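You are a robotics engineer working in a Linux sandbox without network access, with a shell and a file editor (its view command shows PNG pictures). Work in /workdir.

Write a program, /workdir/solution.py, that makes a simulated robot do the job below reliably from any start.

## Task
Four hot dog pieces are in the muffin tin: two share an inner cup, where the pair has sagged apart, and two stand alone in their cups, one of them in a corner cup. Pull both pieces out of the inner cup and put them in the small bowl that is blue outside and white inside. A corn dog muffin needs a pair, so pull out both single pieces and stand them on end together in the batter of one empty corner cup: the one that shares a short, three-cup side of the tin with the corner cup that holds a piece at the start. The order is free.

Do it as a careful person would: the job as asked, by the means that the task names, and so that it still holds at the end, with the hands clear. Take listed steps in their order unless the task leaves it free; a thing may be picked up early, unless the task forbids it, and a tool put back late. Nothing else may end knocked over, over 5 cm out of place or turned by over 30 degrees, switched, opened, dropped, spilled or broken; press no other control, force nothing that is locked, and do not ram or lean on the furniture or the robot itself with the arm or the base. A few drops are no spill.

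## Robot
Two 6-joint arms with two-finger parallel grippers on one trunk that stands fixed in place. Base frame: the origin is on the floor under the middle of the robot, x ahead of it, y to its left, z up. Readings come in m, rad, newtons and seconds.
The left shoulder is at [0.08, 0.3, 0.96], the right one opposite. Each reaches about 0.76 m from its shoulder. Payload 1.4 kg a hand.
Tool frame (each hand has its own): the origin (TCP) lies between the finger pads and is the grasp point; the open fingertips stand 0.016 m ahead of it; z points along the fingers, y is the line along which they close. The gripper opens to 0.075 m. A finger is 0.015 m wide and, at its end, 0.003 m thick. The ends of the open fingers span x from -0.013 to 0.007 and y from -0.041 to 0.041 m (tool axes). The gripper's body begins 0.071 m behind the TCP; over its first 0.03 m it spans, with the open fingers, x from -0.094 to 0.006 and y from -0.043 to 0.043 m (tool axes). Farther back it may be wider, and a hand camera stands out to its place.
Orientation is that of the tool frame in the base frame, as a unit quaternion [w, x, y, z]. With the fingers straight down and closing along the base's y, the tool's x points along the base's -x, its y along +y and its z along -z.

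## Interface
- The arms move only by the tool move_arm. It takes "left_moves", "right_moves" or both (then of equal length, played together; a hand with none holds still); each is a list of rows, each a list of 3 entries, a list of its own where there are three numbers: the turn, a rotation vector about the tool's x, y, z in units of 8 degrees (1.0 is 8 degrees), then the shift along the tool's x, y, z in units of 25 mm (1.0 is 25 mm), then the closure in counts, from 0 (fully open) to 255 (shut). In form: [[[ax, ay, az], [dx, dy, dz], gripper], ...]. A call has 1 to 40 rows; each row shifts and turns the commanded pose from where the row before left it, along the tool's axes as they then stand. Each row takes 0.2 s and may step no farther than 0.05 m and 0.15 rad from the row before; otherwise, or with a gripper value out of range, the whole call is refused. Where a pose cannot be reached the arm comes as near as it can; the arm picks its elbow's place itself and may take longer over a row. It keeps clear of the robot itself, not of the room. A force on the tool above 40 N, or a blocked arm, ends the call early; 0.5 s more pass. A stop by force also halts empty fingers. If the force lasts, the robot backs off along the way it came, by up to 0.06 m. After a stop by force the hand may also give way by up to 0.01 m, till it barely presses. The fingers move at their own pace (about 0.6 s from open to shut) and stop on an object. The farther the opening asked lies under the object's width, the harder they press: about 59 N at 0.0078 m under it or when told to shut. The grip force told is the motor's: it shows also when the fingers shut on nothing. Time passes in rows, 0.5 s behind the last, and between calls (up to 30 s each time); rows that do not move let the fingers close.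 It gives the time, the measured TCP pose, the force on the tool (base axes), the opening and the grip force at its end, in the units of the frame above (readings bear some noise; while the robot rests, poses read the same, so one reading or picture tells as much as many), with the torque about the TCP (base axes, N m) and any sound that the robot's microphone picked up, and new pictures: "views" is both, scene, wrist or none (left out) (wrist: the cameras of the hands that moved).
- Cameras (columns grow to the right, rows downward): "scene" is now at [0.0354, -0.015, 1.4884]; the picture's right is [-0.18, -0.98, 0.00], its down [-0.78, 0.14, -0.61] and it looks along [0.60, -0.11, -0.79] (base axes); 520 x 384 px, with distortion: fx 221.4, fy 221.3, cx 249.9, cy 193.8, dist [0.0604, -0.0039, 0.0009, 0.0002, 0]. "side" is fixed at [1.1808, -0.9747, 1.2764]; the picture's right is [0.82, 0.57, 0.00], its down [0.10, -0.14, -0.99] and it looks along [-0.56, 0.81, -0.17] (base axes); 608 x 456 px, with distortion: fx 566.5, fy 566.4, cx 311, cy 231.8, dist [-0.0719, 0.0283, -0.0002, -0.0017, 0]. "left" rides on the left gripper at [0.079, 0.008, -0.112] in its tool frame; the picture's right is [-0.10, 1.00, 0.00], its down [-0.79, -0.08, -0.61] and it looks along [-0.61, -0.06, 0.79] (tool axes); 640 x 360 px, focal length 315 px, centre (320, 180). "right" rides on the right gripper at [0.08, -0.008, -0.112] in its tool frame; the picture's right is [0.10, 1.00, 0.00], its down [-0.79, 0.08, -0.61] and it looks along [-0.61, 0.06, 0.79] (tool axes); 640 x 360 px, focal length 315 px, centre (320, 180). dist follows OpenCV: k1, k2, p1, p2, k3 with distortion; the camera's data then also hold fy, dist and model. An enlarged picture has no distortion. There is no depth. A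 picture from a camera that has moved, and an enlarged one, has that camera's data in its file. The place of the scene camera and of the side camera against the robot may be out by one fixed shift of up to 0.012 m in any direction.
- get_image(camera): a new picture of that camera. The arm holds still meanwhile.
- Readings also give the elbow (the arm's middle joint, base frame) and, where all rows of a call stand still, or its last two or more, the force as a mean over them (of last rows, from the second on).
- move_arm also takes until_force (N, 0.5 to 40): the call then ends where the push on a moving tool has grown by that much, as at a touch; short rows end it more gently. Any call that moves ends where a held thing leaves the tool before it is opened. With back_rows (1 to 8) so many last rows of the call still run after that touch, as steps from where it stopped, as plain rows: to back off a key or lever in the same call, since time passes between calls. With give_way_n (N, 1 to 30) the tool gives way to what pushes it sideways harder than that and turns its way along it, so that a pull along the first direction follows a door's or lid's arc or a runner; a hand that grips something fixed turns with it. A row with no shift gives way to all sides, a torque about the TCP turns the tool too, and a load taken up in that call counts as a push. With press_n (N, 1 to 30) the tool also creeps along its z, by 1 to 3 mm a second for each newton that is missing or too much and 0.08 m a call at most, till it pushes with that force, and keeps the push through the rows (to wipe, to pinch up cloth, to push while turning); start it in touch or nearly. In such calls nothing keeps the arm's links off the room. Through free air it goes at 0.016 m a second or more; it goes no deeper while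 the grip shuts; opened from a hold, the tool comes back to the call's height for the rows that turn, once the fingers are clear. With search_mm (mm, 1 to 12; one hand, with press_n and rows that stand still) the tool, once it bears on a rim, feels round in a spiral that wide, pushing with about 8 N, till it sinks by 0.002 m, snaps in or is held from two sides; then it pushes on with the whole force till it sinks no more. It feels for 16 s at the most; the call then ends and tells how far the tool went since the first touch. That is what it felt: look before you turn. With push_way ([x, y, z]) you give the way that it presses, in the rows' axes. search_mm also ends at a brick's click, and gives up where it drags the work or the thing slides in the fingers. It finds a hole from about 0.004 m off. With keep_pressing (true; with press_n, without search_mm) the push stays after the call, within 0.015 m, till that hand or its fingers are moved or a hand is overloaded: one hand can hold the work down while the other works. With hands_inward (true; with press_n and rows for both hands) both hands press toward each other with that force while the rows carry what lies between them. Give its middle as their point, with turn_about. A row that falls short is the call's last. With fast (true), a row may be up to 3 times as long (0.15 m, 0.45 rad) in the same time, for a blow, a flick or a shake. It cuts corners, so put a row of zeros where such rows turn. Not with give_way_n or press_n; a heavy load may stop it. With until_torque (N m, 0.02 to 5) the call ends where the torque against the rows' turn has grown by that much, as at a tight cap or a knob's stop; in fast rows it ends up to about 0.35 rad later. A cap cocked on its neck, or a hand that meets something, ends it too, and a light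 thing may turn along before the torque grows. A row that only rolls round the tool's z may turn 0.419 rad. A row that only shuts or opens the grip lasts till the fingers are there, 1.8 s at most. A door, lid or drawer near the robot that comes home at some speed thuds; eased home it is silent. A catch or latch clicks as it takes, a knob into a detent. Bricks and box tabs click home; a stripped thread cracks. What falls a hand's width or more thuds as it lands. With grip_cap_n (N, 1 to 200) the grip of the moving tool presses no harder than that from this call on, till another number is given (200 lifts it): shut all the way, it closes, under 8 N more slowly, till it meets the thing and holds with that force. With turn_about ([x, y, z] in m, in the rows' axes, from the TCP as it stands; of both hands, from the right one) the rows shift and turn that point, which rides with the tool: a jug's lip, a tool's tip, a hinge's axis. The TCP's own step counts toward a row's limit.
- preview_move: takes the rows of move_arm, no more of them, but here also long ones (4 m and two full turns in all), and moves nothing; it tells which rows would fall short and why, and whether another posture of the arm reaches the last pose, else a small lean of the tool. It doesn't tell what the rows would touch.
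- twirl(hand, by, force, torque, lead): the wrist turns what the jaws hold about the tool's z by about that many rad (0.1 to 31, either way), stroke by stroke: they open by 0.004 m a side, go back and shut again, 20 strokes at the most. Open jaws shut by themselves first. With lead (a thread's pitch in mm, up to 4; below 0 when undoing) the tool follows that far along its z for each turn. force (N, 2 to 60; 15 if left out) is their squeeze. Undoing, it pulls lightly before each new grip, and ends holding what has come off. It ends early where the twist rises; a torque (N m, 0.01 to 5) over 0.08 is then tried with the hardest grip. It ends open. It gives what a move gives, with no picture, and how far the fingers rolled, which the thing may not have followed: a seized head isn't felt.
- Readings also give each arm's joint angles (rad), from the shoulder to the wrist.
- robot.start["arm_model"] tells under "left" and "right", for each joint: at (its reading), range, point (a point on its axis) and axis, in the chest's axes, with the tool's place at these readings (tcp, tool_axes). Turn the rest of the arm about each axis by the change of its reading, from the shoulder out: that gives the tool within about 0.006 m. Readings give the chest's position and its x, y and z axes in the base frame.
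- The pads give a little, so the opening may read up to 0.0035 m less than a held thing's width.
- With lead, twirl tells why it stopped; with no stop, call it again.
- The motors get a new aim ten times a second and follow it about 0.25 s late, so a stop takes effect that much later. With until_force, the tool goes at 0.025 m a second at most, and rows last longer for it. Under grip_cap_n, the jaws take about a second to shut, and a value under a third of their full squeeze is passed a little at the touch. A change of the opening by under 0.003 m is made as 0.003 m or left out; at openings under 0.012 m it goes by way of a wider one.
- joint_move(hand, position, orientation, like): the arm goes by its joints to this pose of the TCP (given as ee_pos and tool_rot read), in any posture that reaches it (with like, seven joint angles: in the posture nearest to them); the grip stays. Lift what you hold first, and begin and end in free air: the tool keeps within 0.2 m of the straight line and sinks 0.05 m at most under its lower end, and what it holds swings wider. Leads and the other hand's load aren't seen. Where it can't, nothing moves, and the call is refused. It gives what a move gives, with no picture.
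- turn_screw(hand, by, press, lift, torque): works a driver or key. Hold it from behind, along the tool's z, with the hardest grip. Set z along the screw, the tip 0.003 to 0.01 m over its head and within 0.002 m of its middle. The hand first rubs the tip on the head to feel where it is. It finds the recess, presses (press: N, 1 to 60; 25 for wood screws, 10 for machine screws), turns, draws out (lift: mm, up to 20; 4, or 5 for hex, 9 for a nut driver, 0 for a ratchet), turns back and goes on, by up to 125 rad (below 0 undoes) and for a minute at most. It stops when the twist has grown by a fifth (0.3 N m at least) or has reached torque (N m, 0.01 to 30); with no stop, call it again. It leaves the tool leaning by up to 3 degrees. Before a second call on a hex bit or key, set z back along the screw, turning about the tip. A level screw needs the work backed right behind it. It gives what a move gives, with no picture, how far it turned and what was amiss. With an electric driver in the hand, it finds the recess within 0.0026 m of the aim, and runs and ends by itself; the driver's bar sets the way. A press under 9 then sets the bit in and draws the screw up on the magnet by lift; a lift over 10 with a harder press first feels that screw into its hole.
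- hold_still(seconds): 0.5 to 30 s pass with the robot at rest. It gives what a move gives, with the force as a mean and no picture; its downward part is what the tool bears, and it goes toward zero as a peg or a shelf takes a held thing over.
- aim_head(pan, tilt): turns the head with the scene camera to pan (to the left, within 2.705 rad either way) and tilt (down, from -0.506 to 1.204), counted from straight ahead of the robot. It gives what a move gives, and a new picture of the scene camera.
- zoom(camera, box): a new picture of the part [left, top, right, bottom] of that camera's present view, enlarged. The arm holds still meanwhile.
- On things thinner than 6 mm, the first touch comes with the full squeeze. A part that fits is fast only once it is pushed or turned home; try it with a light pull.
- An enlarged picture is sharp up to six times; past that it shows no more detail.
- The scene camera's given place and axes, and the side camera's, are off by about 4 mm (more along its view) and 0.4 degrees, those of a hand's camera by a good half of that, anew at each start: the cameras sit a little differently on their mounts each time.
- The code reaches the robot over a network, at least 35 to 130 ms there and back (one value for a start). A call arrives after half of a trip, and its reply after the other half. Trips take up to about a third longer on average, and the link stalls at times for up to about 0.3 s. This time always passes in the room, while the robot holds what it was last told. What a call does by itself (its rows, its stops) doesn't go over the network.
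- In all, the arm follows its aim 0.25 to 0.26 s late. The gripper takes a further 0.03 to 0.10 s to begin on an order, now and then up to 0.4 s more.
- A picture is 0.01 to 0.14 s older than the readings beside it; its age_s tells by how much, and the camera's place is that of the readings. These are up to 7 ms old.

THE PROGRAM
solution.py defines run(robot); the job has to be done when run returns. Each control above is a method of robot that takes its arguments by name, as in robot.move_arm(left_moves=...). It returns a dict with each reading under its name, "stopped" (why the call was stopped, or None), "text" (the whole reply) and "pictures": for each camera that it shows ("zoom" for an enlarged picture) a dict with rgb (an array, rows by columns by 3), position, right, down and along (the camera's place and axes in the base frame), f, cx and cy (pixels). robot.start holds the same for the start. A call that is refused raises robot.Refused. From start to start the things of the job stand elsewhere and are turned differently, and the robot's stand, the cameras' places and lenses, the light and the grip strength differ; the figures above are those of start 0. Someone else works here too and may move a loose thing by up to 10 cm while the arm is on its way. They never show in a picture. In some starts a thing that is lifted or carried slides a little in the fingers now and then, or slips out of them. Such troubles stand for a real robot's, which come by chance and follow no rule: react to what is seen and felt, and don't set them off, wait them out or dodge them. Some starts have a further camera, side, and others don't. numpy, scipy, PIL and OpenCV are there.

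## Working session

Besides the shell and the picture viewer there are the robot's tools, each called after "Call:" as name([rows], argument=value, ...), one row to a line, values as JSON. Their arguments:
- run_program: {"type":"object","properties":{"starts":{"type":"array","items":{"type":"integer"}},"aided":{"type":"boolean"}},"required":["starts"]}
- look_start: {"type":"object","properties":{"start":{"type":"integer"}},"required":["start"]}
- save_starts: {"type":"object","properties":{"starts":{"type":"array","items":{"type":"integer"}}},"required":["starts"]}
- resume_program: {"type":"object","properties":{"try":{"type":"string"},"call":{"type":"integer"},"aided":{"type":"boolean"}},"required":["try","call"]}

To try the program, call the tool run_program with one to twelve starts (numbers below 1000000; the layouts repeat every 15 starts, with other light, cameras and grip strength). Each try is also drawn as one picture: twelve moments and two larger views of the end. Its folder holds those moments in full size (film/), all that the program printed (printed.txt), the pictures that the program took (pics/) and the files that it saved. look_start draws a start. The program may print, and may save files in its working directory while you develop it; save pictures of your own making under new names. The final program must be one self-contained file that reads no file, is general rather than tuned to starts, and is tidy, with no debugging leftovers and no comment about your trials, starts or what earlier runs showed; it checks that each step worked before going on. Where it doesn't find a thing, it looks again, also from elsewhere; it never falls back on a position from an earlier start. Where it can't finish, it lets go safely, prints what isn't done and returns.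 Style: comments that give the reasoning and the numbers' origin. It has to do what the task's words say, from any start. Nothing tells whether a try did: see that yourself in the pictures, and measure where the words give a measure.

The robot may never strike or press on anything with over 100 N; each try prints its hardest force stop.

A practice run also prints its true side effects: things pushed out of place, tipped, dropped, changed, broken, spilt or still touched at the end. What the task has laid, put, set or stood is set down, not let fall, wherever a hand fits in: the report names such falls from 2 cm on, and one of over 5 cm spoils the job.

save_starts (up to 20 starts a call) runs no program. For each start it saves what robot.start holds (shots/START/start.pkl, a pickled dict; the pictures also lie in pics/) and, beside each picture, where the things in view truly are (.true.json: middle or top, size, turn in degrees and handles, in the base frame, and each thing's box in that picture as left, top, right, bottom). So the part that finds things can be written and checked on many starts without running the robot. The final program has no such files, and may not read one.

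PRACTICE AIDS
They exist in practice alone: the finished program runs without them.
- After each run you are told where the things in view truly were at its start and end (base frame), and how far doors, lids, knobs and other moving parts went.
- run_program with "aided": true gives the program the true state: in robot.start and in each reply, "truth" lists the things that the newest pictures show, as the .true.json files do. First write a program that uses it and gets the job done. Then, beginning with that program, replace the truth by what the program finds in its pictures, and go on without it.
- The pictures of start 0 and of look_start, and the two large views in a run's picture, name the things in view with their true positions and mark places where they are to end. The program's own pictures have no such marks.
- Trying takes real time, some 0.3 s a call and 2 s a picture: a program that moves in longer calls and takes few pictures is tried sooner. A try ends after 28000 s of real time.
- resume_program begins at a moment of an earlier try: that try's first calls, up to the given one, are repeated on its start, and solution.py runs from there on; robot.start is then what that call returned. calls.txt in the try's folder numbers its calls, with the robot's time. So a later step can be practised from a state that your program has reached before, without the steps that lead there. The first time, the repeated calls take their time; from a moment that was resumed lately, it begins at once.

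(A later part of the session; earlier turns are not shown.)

Call:
run_program(starts=[0,1,2,3,4,5,6,7,8,9,10,11], aided=true)

```text
start 0: the program ran to its end; ended at 427 s after 275 calls; force stops 0; side effects: none; picture: runs/011_start0/film.png
truly, at the start (base frame, m): hot dog piece middle [0.699, 0.159, 0.943], turned 8.0 degrees; cereal bowl middle [0.604, -0.172, 0.944], turned -117.0 degrees; hot dog piece middle [0.689, 0.123, 0.942], turned 174.0 degrees; hot dog piece middle [0.618, 0.249, 0.941], turned 0.0 degrees; near row first muffin cup top [0.609, 0.063, 0.912], turned 0.0 degrees; hot dog piece middle [0.702, 0.251, 0.945], turned -14.0 degrees; muffin tin middle [0.735, 0.15, 0.925], turned 0.0 degrees
truly, at the end (base frame, m): hot dog piece middle [0.62, -0.171, 0.947], turned 88.0 degrees; cereal bowl middle [0.604, -0.172, 0.944], turned -117.0 degrees; hot dog piece middle [0.602, -0.192, 0.923], turned -109.0 degrees; hot dog piece middle [0.606, 0.067, 0.942], turned -14.0 degrees; near row first muffin cup top [0.609, 0.064, 0.912], turned 0.0 degrees; hot dog piece middle [0.602, 0.054, 0.947], turned -15.0 degrees
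Setback: the shorter single piece is not in the fingers
Setback: the taller single piece is not in the fingers
Setback: the taller single piece is not in the fingers
END calls 275 t 426.6 cpu 44

start 1: the program ran to its end; ended at 116 s after 70 calls; force stops 0; side effects: none; picture: runs/011_start1/film.png
truly, at the start (base frame, m): hot dog piece middle [0.562, 0.159, 0.943], turned 8.0 degrees; cereal bowl middle [0.518, -0.202, 0.944], turned -136.0 degrees; hot dog piece middle [0.552, 0.123, 0.942], turned 174.0 degrees; hot dog piece middle [0.481, 0.249, 0.941], turned 0.0 degrees; near row first muffin cup top [0.472, 0.063, 0.912], turned 0.0 degrees; hot dog piece middle [0.565, 0.251, 0.945], turned -14.0 degrees; muffin tin middle [0.598, 0.15, 0.925], turned 0.0 degrees
truly, at the end (base frame, m): hot dog piece middle [0.527, -0.191, 0.947], turned -44.0 degrees; cereal bowl middle [0.518, -0.202, 0.944], turned -136.0 degrees; hot dog piece middle [0.538, 0.144, 0.943], turned 155.0 degrees; hot dog piece middle [0.481, 0.249, 0.941], turned 0.0 degrees; near row first muffin cup top [0.472, 0.063, 0.912], turned 0.0 degrees; hot dog piece middle [0.565, 0.251, 0.945], turned -14.0 degrees; muffin tin middle [0.598, 0.151, 0.925], turned 0.0 degrees
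Setback: the left hand cannot set the sagging piece of the pair down there
Not done: lost
END calls 70 t 116.4 cpu 17

start 2: the program ran to its end; ended at 460 s after 302 calls; force stops 0; side effects: none; picture: runs/011_start2/film.png
truly, at the start (base frame, m): hot dog piece middle [0.684, 0.142, 0.943], turned 8.0 degrees; cereal bowl middle [0.624, -0.147, 0.944], turned -143.0 degrees; hot dog piece middle [0.674, 0.106, 0.942], turned 174.0 degrees; hot dog piece middle [0.603, 0.232, 0.941], turned 0.0 degrees; near row first muffin cup top [0.594, 0.046, 0.912], turned 0.0 degrees; hot dog piece middle [0.687, 0.234, 0.945], turned -14.0 degrees; muffin tin middle [0.72, 0.133, 0.925], turned 0.0 degrees
truly, at the end (base frame, m): hot dog piece middle [0.618, -0.162, 0.947], turned -15.0 degrees; cereal bowl middle [0.624, -0.147, 0.944], turned -143.0 degrees; hot dog piece middle [0.612, -0.135, 0.942], turned -166.0 degrees; hot dog piece middle [0.593, 0.056, 0.941], turned -3.0 degrees; near row first muffin cup top [0.595, 0.047, 0.912], turned -1.0 degrees; hot dog piece middle [0.672, 0.223, 0.935], turned 49.0 degrees
   !! call 173 stopped in row 2 (left hand): the held thing left the tool; the commanded pose is now the measured one
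Setback: the left arm stopped: stopped in row 2 (left hand): the held thing left the tool; the commanded pose is now the measured one
Setback: the fingers met nothing
Setback: the fingers met nothing
Setback: the fingers met nothing
Setback: the fingers met nothing
Not done: lost
END calls 302 t 460.3 cpu 45

start 3: the program ran to its end; ended at 151 s after 96 calls; force stops 0; side effects: none; picture: runs/011_start3/film.png
truly, at the start (base frame, m): hot dog piece middle [0.588, 0.059, 0.943], turned 8.0 degrees; cereal bowl middle [0.464, -0.208, 0.944], turned -2.0 degrees; hot dog piece middle [0.578, 0.023, 0.942], turned 174.0 degrees; hot dog piece middle [0.507, 0.149, 0.941], turned 0.0 degrees; near row first muffin cup top [0.498, -0.037, 0.912], turned 0.0 degrees; hot dog piece middle [0.591, 0.151, 0.945], turned -14.0 degrees; muffin tin middle [0.624, 0.05, 0.925], turned 0.0 degrees
truly, at the end (base frame, m): hot dog piece middle [0.454, -0.215, 0.947], turned -42.0 degrees; cereal bowl middle [0.464, -0.208, 0.944], turned -2.0 degrees; hot dog piece middle [0.474, -0.194, 0.942], turned 130.0 degrees; hot dog piece middle [0.49, 0.154, 0.94], turned 32.0 degrees; near row first muffin cup top [0.498, -0.036, 0.912], turned 0.0 degrees; hot dog piece middle [0.591, 0.151, 0.945], turned -14.0 degrees; side plate middle [0.725, 0.5, 0.92], turned -180.0 degrees
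Setback: the shorter single piece is not in the fingers
Not done: lost
END calls 96 t 150.7 cpu 19

start 4: the program ran to its end; ended at 296 s after 177 calls; force stops 0; side effects: none; picture: runs/011_start4/film.png
truly, at the start (base frame, m): hot dog piece middle [0.583, 0.059, 0.943], turned 8.0 degrees; cereal bowl middle [0.556, -0.256, 0.944], turned 30.0 degrees; hot dog piece middle [0.573, 0.023, 0.942], turned 174.0 degrees; hot dog piece middle [0.502, 0.149, 0.941], turned 0.0 degrees; near row first muffin cup top [0.493, -0.037, 0.912], turned 0.0 degrees; hot dog piece middle [0.586, 0.151, 0.945], turned -14.0 degrees; muffin tin middle [0.619, 0.05, 0.925], turned 0.0 degrees
truly, at the end (base frame, m): hot dog piece middle [0.548, -0.261, 0.923], turned 84.0 degrees; cereal bowl middle [0.556, -0.256, 0.944], turned 30.0 degrees; hot dog piece middle [0.547, -0.276, 0.925], turned -117.0 degrees; hot dog piece middle [0.483, 0.157, 0.941], turned 47.0 degrees; near row first muffin cup top [0.494, -0.031, 0.912], turned 0.0 degrees; hot dog piece middle [0.589, 0.156, 0.945], turned -15.0 degrees
   !! call 55 stopped in row 2 (right hand): the held thing left the tool; the commanded pose is now the measured one
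Setback: the right arm stopped: stopped in row 2 (right hand): the held thing left the tool; the commanded pose is now the measured one
Setback: the shorter single piece is not in the fingers
Setback: the fingers met nothing
Not done: lost
END calls 177 t 296.1 cpu 36

start 5: the program ran to its end; ended at 368 s after 236 calls; force stops 0; side effects: none; picture: runs/011_start5/film.png
truly, at the start (base frame, m): hot dog piece middle [0.634, 0.102, 0.943], turned 8.0 degrees; cereal bowl middle [0.594, -0.211, 0.944], turned -52.0 degrees; hot dog piece middle [0.624, 0.066, 0.942], turned 174.0 degrees; hot dog piece middle [0.553, 0.192, 0.941], turned 0.0 degrees; near row first muffin cup top [0.544, 0.006, 0.912], turned 0.0 degrees; hot dog piece middle [0.637, 0.194, 0.945], turned -14.0 degrees; muffin tin middle [0.67, 0.093, 0.925], turned 0.0 degrees
truly, at the end (base frame, m): hot dog piece middle [0.597, -0.226, 0.947], turned 29.0 degrees; cereal bowl middle [0.594, -0.211, 0.944], turned -52.0 degrees; hot dog piece middle [0.589, -0.198, 0.942], turned -178.0 degrees; hot dog piece middle [0.551, 0.028, 0.939], turned -32.0 degrees; near row first muffin cup top [0.541, 0.01, 0.912], turned -1.0 degrees; hot dog piece middle [0.636, 0.199, 0.944], turned -41.0 degrees
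Setback: the shorter single piece is not in the fingers
Setback: the fingers met nothing
Setback: the fingers met nothing
Not done: lost
END calls 236 t 367.6 cpu 39

start 6: the program ran to its end; ended at 310 s after 196 calls; force stops 0; side effects: none; picture: runs/011_start6/film.png
truly, at the start (base frame, m): hot dog piece middle [0.589, 0.109, 0.943], turned 8.0 degrees; cereal bowl middle [0.655, -0.218, 0.944], turned 15.0 degrees; hot dog piece middle [0.579, 0.073, 0.942], turned 174.0 degrees; hot dog piece middle [0.508, 0.199, 0.941], turned 0.0 degrees; near row first muffin cup top [0.499, 0.013, 0.912], turned 0.0 degrees; hot dog piece middle [0.592, 0.201, 0.945], turned -14.0 degrees; muffin tin middle [0.625, 0.1, 0.925], turned 0.0 degrees
truly, at the end (base frame, m): hot dog piece middle [0.658, -0.216, 0.922], turned 32.0 degrees; cereal bowl middle [0.655, -0.218, 0.944], turned 15.0 degrees; hot dog piece middle [0.645, -0.229, 0.923], turned -152.0 degrees; hot dog piece middle [0.499, 0.017, 0.94], turned -3.0 degrees; near row first muffin cup top [0.499, 0.013, 0.912], turned 0.0 degrees; hot dog piece middle [0.495, 0.004, 0.947], turned -3.0 degrees
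END calls 196 t 310.0 cpu 34

start 7: the program ran to its end; ended at 401 s after 250 calls; force stops 0; side effects: none; picture: runs/011_start7/film.png
truly, at the start (base frame, m): hot dog piece middle [0.684, 0.198, 0.943], turned 8.0 degrees; cereal bowl middle [0.676, -0.149, 0.944], turned -35.0 degrees; hot dog piece middle [0.674, 0.162, 0.942], turned 174.0 degrees; hot dog piece middle [0.603, 0.288, 0.941], turned 0.0 degrees; near row first muffin cup top [0.594, 0.102, 0.912], turned 0.0 degrees; hot dog piece middle [0.687, 0.29, 0.945], turned -14.0 degrees; muffin tin middle [0.72, 0.189, 0.925], turned 0.0 degrees
truly, at the end (base frame, m): hot dog piece middle [0.683, -0.163, 0.947], turned 14.0 degrees; cereal bowl middle [0.676, -0.149, 0.944], turned -35.0 degrees; hot dog piece middle [0.686, -0.146, 0.923], turned -85.0 degrees; hot dog piece middle [0.59, 0.102, 0.942], turned 3.0 degrees; near row first muffin cup top [0.594, 0.103, 0.912], turned 0.0 degrees; hot dog piece middle [0.59, 0.09, 0.947], turned -4.0 degrees
Setback: the upright piece of the pair is not in the fingers
Setback: the taller single piece is not in the fingers
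END calls 250 t 400.5 cpu 42

start 8: the program ran to its end; ended at 76 s after 42 calls; force stops 0; side effects: none; picture: runs/011_start8/film.png
truly, at the start (base frame, m): hot dog piece middle [0.634, 0.09, 0.943], turned 8.0 degrees; cereal bowl middle [0.591, -0.232, 0.944], turned 3.0 degrees; hot dog piece middle [0.624, 0.054, 0.942], turned 174.0 degrees; hot dog piece middle [0.553, 0.18, 0.941], turned 0.0 degrees; near row first muffin cup top [0.544, -0.006, 0.912], turned 0.0 degrees; hot dog piece middle [0.637, 0.182, 0.945], turned -14.0 degrees; muffin tin middle [0.67, 0.081, 0.925], turned 0.0 degrees
truly, at the end (base frame, m): hot dog piece middle [0.616, 0.102, 0.944], turned 24.0 degrees; cereal bowl middle [0.591, -0.232, 0.944], turned 3.0 degrees; hot dog piece middle [0.624, 0.054, 0.942], turned 174.0 degrees; hot dog piece middle [0.553, 0.18, 0.941], turned 0.0 degrees; near row first muffin cup top [0.544, -0.006, 0.912], turned 0.0 degrees; hot dog piece middle [0.637, 0.182, 0.945], turned -14.0 degrees
Setback: the upright piece of the pair is not in the fingers
Not done: lost
END calls 42 t 75.7 cpu 16

start 9: the program ran to its end; ended at 171 s after 101 calls; force stops 0; side effects: none; picture: runs/011_start9/film.png
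truly, at the start (base frame, m): hot dog piece middle [0.634, 0.052, 0.943], turned 8.0 degrees; cereal bowl middle [0.568, -0.251, 0.944], turned -22.0 degrees; hot dog piece middle [0.624, 0.016, 0.942], turned 174.0 degrees; hot dog piece middle [0.553, 0.142, 0.941], turned 0.0 degrees; near row first muffin cup top [0.544, -0.044, 0.912], turned 0.0 degrees; hot dog piece middle [0.637, 0.144, 0.945], turned -14.0 degrees; muffin tin middle [0.67, 0.043, 0.925], turned 0.0 degrees
truly, at the end (base frame, m): hot dog piece middle [0.611, 0.053, 0.941], turned 55.0 degrees; cereal bowl middle [0.568, -0.251, 0.944], turned -22.0 degrees; hot dog piece middle [0.624, 0.016, 0.942], turned 175.0 degrees; hot dog piece middle [0.553, 0.142, 0.941], turned 0.0 degrees; near row first muffin cup top [0.544, -0.044, 0.912], turned 0.0 degrees; hot dog piece middle [0.637, 0.144, 0.945], turned -14.0 degrees
Setback: the upright piece of the pair is not in the fingers
Setback: the fingers met nothing
Setback: the fingers met nothing
Not done: lost
END calls 101 t 171.3 cpu 30

start 10: the program ran to its end; ended at 83 s after 47 calls; force stops 0; side effects: none; picture: runs/011_start10/film.png
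truly, at the start (base frame, m): hot dog piece middle [0.634, -0.047, 0.943], turned 8.0 degrees; cereal bowl middle [0.536, -0.358, 0.944], turned -176.0 degrees; hot dog piece middle [0.624, -0.083, 0.942], turned 174.0 degrees; hot dog piece middle [0.553, 0.043, 0.941], turned 0.0 degrees; near row first muffin cup top [0.544, -0.143, 0.912], turned 0.0 degrees; hot dog piece middle [0.637, 0.045, 0.945], turned -14.0 degrees; muffin tin middle [0.67, -0.056, 0.925], turned 0.0 degrees
truly, at the end (base frame, m): hot dog piece middle [0.534, -0.352, 0.922], turned -14.0 degrees; cereal bowl middle [0.536, -0.358, 0.944], turned -176.0 degrees; hot dog piece middle [0.624, -0.083, 0.942], turned 174.0 degrees; hot dog piece middle [0.553, 0.043, 0.941], turned 0.0 degrees; near row first muffin cup top [0.544, -0.143, 0.912], turned 0.0 degrees; hot dog piece middle [0.637, 0.045, 0.945], turned -14.0 degrees
   !! call 36 stopped in row 1 (right hand): the held thing left the tool; the commanded pose is now the measured one
Setback: the right arm stopped: stopped in row 1 (right hand): the held thing left the tool; the commanded pose is now the measured one
Not done: lost
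END calls 47 t 83.0 cpu 14

start 11: the program ran to its end; ended at 159 s after 96 calls; force stops 0; side effects: none; picture: runs/011_start11/film.png
truly, at the start (base frame, m): hot dog piece middle [0.634, 0.157, 0.943], turned 8.0 degrees; cereal bowl middle [0.599, -0.207, 0.944], turned -166.0 degrees; hot dog piece middle [0.624, 0.121, 0.942], turned 174.0 degrees; hot dog piece middle [0.553, 0.247, 0.941], turned 0.0 degrees; near row first muffin cup top [0.544, 0.061, 0.912], turned 0.0 degrees; hot dog piece middle [0.637, 0.249, 0.945], turned -14.0 degrees; muffin tin middle [0.67, 0.148, 0.925], turned 0.0 degrees
truly, at the end (base frame, m): hot dog piece middle [0.597, -0.207, 0.923], turned 52.0 degrees; cereal bowl middle [0.599, -0.207, 0.944], turned -165.0 degrees; hot dog piece middle [0.618, 0.133, 0.943], turned 158.0 degrees; hot dog piece middle [0.554, 0.25, 0.941], turned 0.0 degrees; near row first muffin cup top [0.544, 0.064, 0.912], turned 0.0 degrees; hot dog piece middle [0.638, 0.251, 0.945], turned -15.0 degrees
Setback: the fingers met nothing
Not done: lost
END calls 96 t 158.7 cpu 21
```

```bash
cd /workdir && cat src/head.py src/ctl.py
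```

```text
from contextlib import suppress

import numpy as np
import cv2
from scipy import ndimage
from scipy.optimize import least_squares, linear_sum_assignment
from scipy.spatial.transform import Rotation

UP = np.array([0.0, 0.0, 1.0])

WORKTOP = 0.91
TIN_TOP = WORKTOP + 0.031
TIN_HALF = np.array([0.172, 0.138])
CUPS = np.array([[x, y, 0] for x in (-0.126, -0.042, 0.042, 0.126) for y in (-0.087, 0, 0.087)])
CUP_RIM = 0.0345
CUP_FLOOR = WORKTOP + 0.002
BATTER = TIN_TOP + 0.004
BOWL_RIM = 0.074
BOWL_TOP = WORKTOP + 0.067
BOWL_FLOOR = WORKTOP + 0.007
PIECE_HALF = np.array([0.010, 0.0048, 0.010])
PIECE_LENGTH = 0.056

OPEN = 0.075


def turn(vector):
    return cv2.Rodrigues(np.asarray(vector, float))[0]


def turn_vector(matrix):
    return Rotation.from_matrix(matrix).as_rotvec()


def unit(vector):
    return vector / (np.linalg.norm(vector, axis=-1, keepdims=True) + 1e-12)


def size(vector):
    return np.linalg.norm(vector, axis=-1)


def level(angle):
    return np.stack([np.cos(angle), np.sin(angle), 0 * angle], -1)


def heading(vector):
    return np.arctan2(vector[..., 1], vector[..., 0])



def tool_axes(yaw, tilt):
    ahead, side = level(np.asarray(yaw)), level(np.asarray(yaw) + np.pi / 2)
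    fingers = np.sin(tilt)[..., None] * ahead - np.cos(tilt)[..., None] * UP
    return np.stack([np.cross(side, fingers), side, fingers], -1)


class Arm:
    JOINTS = [0, 1, 3, 4, 5, 6]

    def __init__(self, start, side):
        model = start["arm_model"][side]
        chest = np.array(start["chest position"])
        self.rest = np.array(model["at"])[self.JOINTS]
        self.points = np.array(model["point"])[self.JOINTS] + chest
        self.axes = unit(np.array(model["axis"])[self.JOINTS])
        self.cross = [np.cross(np.eye(3), axis) for axis in self.axes]
        self.tcp = np.array(model["tcp"]) + chest
        self.tool = Rotation.from_matrix(np.array(model["tool_axes"]).T).as_matrix()
        limits = np.array(model["range"])[self.JOINTS]
        self.low, self.high = limits[:, 0] + 0.05, limits[:, 1] - 0.05
        self.low[2] = 0.5

    def chain(self, q):
        R, t, points, axes = np.tile(np.eye(3), (len(q), 1, 1)), 0, [], []
        for point, axis, K, angle in zip(self.points, self.axes, self.cross, (q - self.rest).T[..., None, None]):
            points.append(R @ point + t)
            axes.append(R @ axis)
            R = R @ (np.eye(3) + np.sin(angle) * K + (1 - np.cos(angle)) * K @ K)
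            t = points[-1] - R @ point
        return R @ self.tcp + t, R @ self.tool, np.stack(points, 1), np.stack(axes, 1)

    def pose(self, q):
        p, R = self.chain(q[None])[:2]
        return p[0], R[0]

    def solve(self, p, R, q):
        q = np.tile(np.clip(q, self.low, self.high), (len(p), 1))
        for _ in range(30):
            here, axes_now, points, axes = self.chain(q)
            error = np.c_[p - here, 0.04 * turn_vector(R @ axes_now.transpose(0, 2, 1))]
            J = np.concatenate([np.cross(axes, here[:, None] - points), 0.04 * axes], 2)
            for _ in range(2):
                step = np.linalg.solve(J @ J.transpose(0, 2, 1) + 2e-5 * np.eye(6), J @ error[..., None])[..., 0]
                J[((q <= self.low) & (step < 0)) | ((q >= self.high) & (step > 0))] = 0
            largest = np.abs(step).max(1, keepdims=True)
            if largest.max() < 2e-4:
                break
            q = np.clip(q + step * 0.3 / np.maximum(largest, 0.3), self.low, self.high)
        return q, size(error)


class Setback(Exception):
    pass


class Hand:
    def __init__(self, robot, side):
        self.robot, self.side, self.arm = robot, side, Arm(robot.start, side)
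        self.sign = 1 if side == "left" else -1
        self.shoulder = self.arm.points[0]
        self.shift, self.twist = np.zeros(3), np.eye(3)
        self.mount, self.brightest = np.zeros(3), 0
        self.closure = 0
        self.read(robot.start)
        self.aim = self.arm.pose(self.q)
        self.lag = np.c_[np.zeros(6), [0.003, 0.012, 0.012, 0.008, 0.007, 0.007]]
        self.lag_cov = np.tile(np.diag([0.006 ** 2, 0.003 ** 2]), (6, 1, 1))
        self.way = np.zeros(6)

    def read(self, reply):
        self.q = np.array(reply[self.side + "_joint angles"])[Arm.JOINTS]
        w, x, y, z = reply[self.side + "_tool_rot"]
        self.read_p = np.array(reply[self.side + "_ee_pos"])
        self.read_R = Rotation.from_quat([x, y, z, w]).as_matrix()
        self.width = reply[self.side + "_width"]
        self.squeeze = reply[self.side + "_grasp_force"]

    @property
    def p(self):
        return self.read_p + self.shift

    @property
    def R(self):
        return self.read_R @ self.twist

    def joints_for(self, p, R):
        return self.arm.solve(p - self.shift, R @ self.twist.T, self.q)

    def send(self, rows, **options):
        reply = self.robot.move_arm(**{self.side + "_moves": rows}, **options)
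        self.read(reply)
        if reply["stopped"] or any("out of reach" in key for key in reply):
            self.aim = self.read_p, self.read_R
            self.way[:] = 0
            raise Setback(f"the {self.side} arm stopped: {reply['stopped'] or 'out of reach'}")
        return reply

    def rows_to(self, p, R):
        p0, R0 = self.aim
        spin = turn_vector(R0.T @ R)
        count = int(max(size(p - p0) / 0.045, size(spin) / 0.14)) + 1
        self.aim = p, R
        return [[(np.degrees(spin) / count / 8).tolist(), ((p - p0) @ R0 @ turn(spin * i / count) / count / 0.025).tolist(),
                 self.closure] for i in range(count)]

    def follow(self, path):
        rows, anchor, q0 = [], self.q.copy(), self.q.copy()
        for q in path:
            moving = np.abs(q - anchor) > 0.0015
            self.way[moving] = np.sign(q - anchor)[moving]
            anchor[moving] = q[moving]
            lead = np.clip(q + self.lag[:, 0] + self.way * self.lag[:, 1], self.arm.low - 0.025, self.arm.high + 0.025)
            rows += self.rows_to(*self.arm.pose(lead))
        for i in range(0, len(rows), 40):
            self.send(rows[i:i + 40])
        for j in np.flatnonzero((self.q - q0) * self.way > 0.003):
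            h = np.array([1.0, self.way[j]])
            cov = self.lag_cov[j] + np.diag([0.002 ** 2, 0.0005 ** 2])
            gain = cov @ h / (h @ cov @ h + 0.003 ** 2)
            self.lag[j] += gain * np.clip(lead[j] - self.q[j] - h @ self.lag[j], -0.01, 0.01)
            self.lag_cov[j] = cov - np.outer(gain, h @ cov)

    def move(self, *poses, step=0.03):
        path, p0, R0 = [], self.p, self.R
        for p, R in poses:
            spin = turn_vector(R0.T @ R)
            count = int(max(size(p - p0) / step, size(spin) / min(0.12, 6 * step))) + 1
            path += [(p0 + s * (p - p0), R0 @ turn(s * spin)) for s in np.arange(1, count + 1) / count]
            p0, R0 = p, R
        self.follow(self.joints_for(*map(np.array, zip(*path)))[0])

    def settle(self, p, R):
        for _ in range(3):
            if size(self.p - p) < 0.0015:
                break
            self.move((p, R))

    def jaws(self, *widths):
        closures = [int(round(255 * (1 - np.clip(width / OPEN, 0, 1)))) for width in widths]
        self.closure = closures[-1]
        self.send([[[0, 0, 0], [0, 0, 0], closure] for closure in closures])

    def view(self):
        reply = self.send([[[0, 0, 0], [0, 0, 0], self.closure]], views="wrist")
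        view = View(reply["pictures"][self.side])
        if self.width > OPEN - 0.001:
            self.brightest = np.maximum(self.brightest, view.rgb.mean(2))
            error = mount_error(view, self.brightest, self.read_p, self.read_R)
            if error is not None:
                self.mount = error
        view.p += self.read_R @ self.mount
        R = self.R @ self.read_R.T
        view.displace(R, self.p - R @ self.read_p)
        mask_fingers(view, self.p, self.R, self.width)
        return view

    def register(self, view, thing, spread, least):
        for seed in range(3):
            (R, t), quality = fit_rims(view, thing, self.p, spread, seed)
            p = R.T @ (self.p - t)
            if quality > least and size(p - self.p) < 3.5 * spread[0]:
                view.displace(R.T, -R.T @ t)
                self.shift, self.twist = p - self.read_p, self.read_R.T @ R.T @ self.R
                return True
        return False
```

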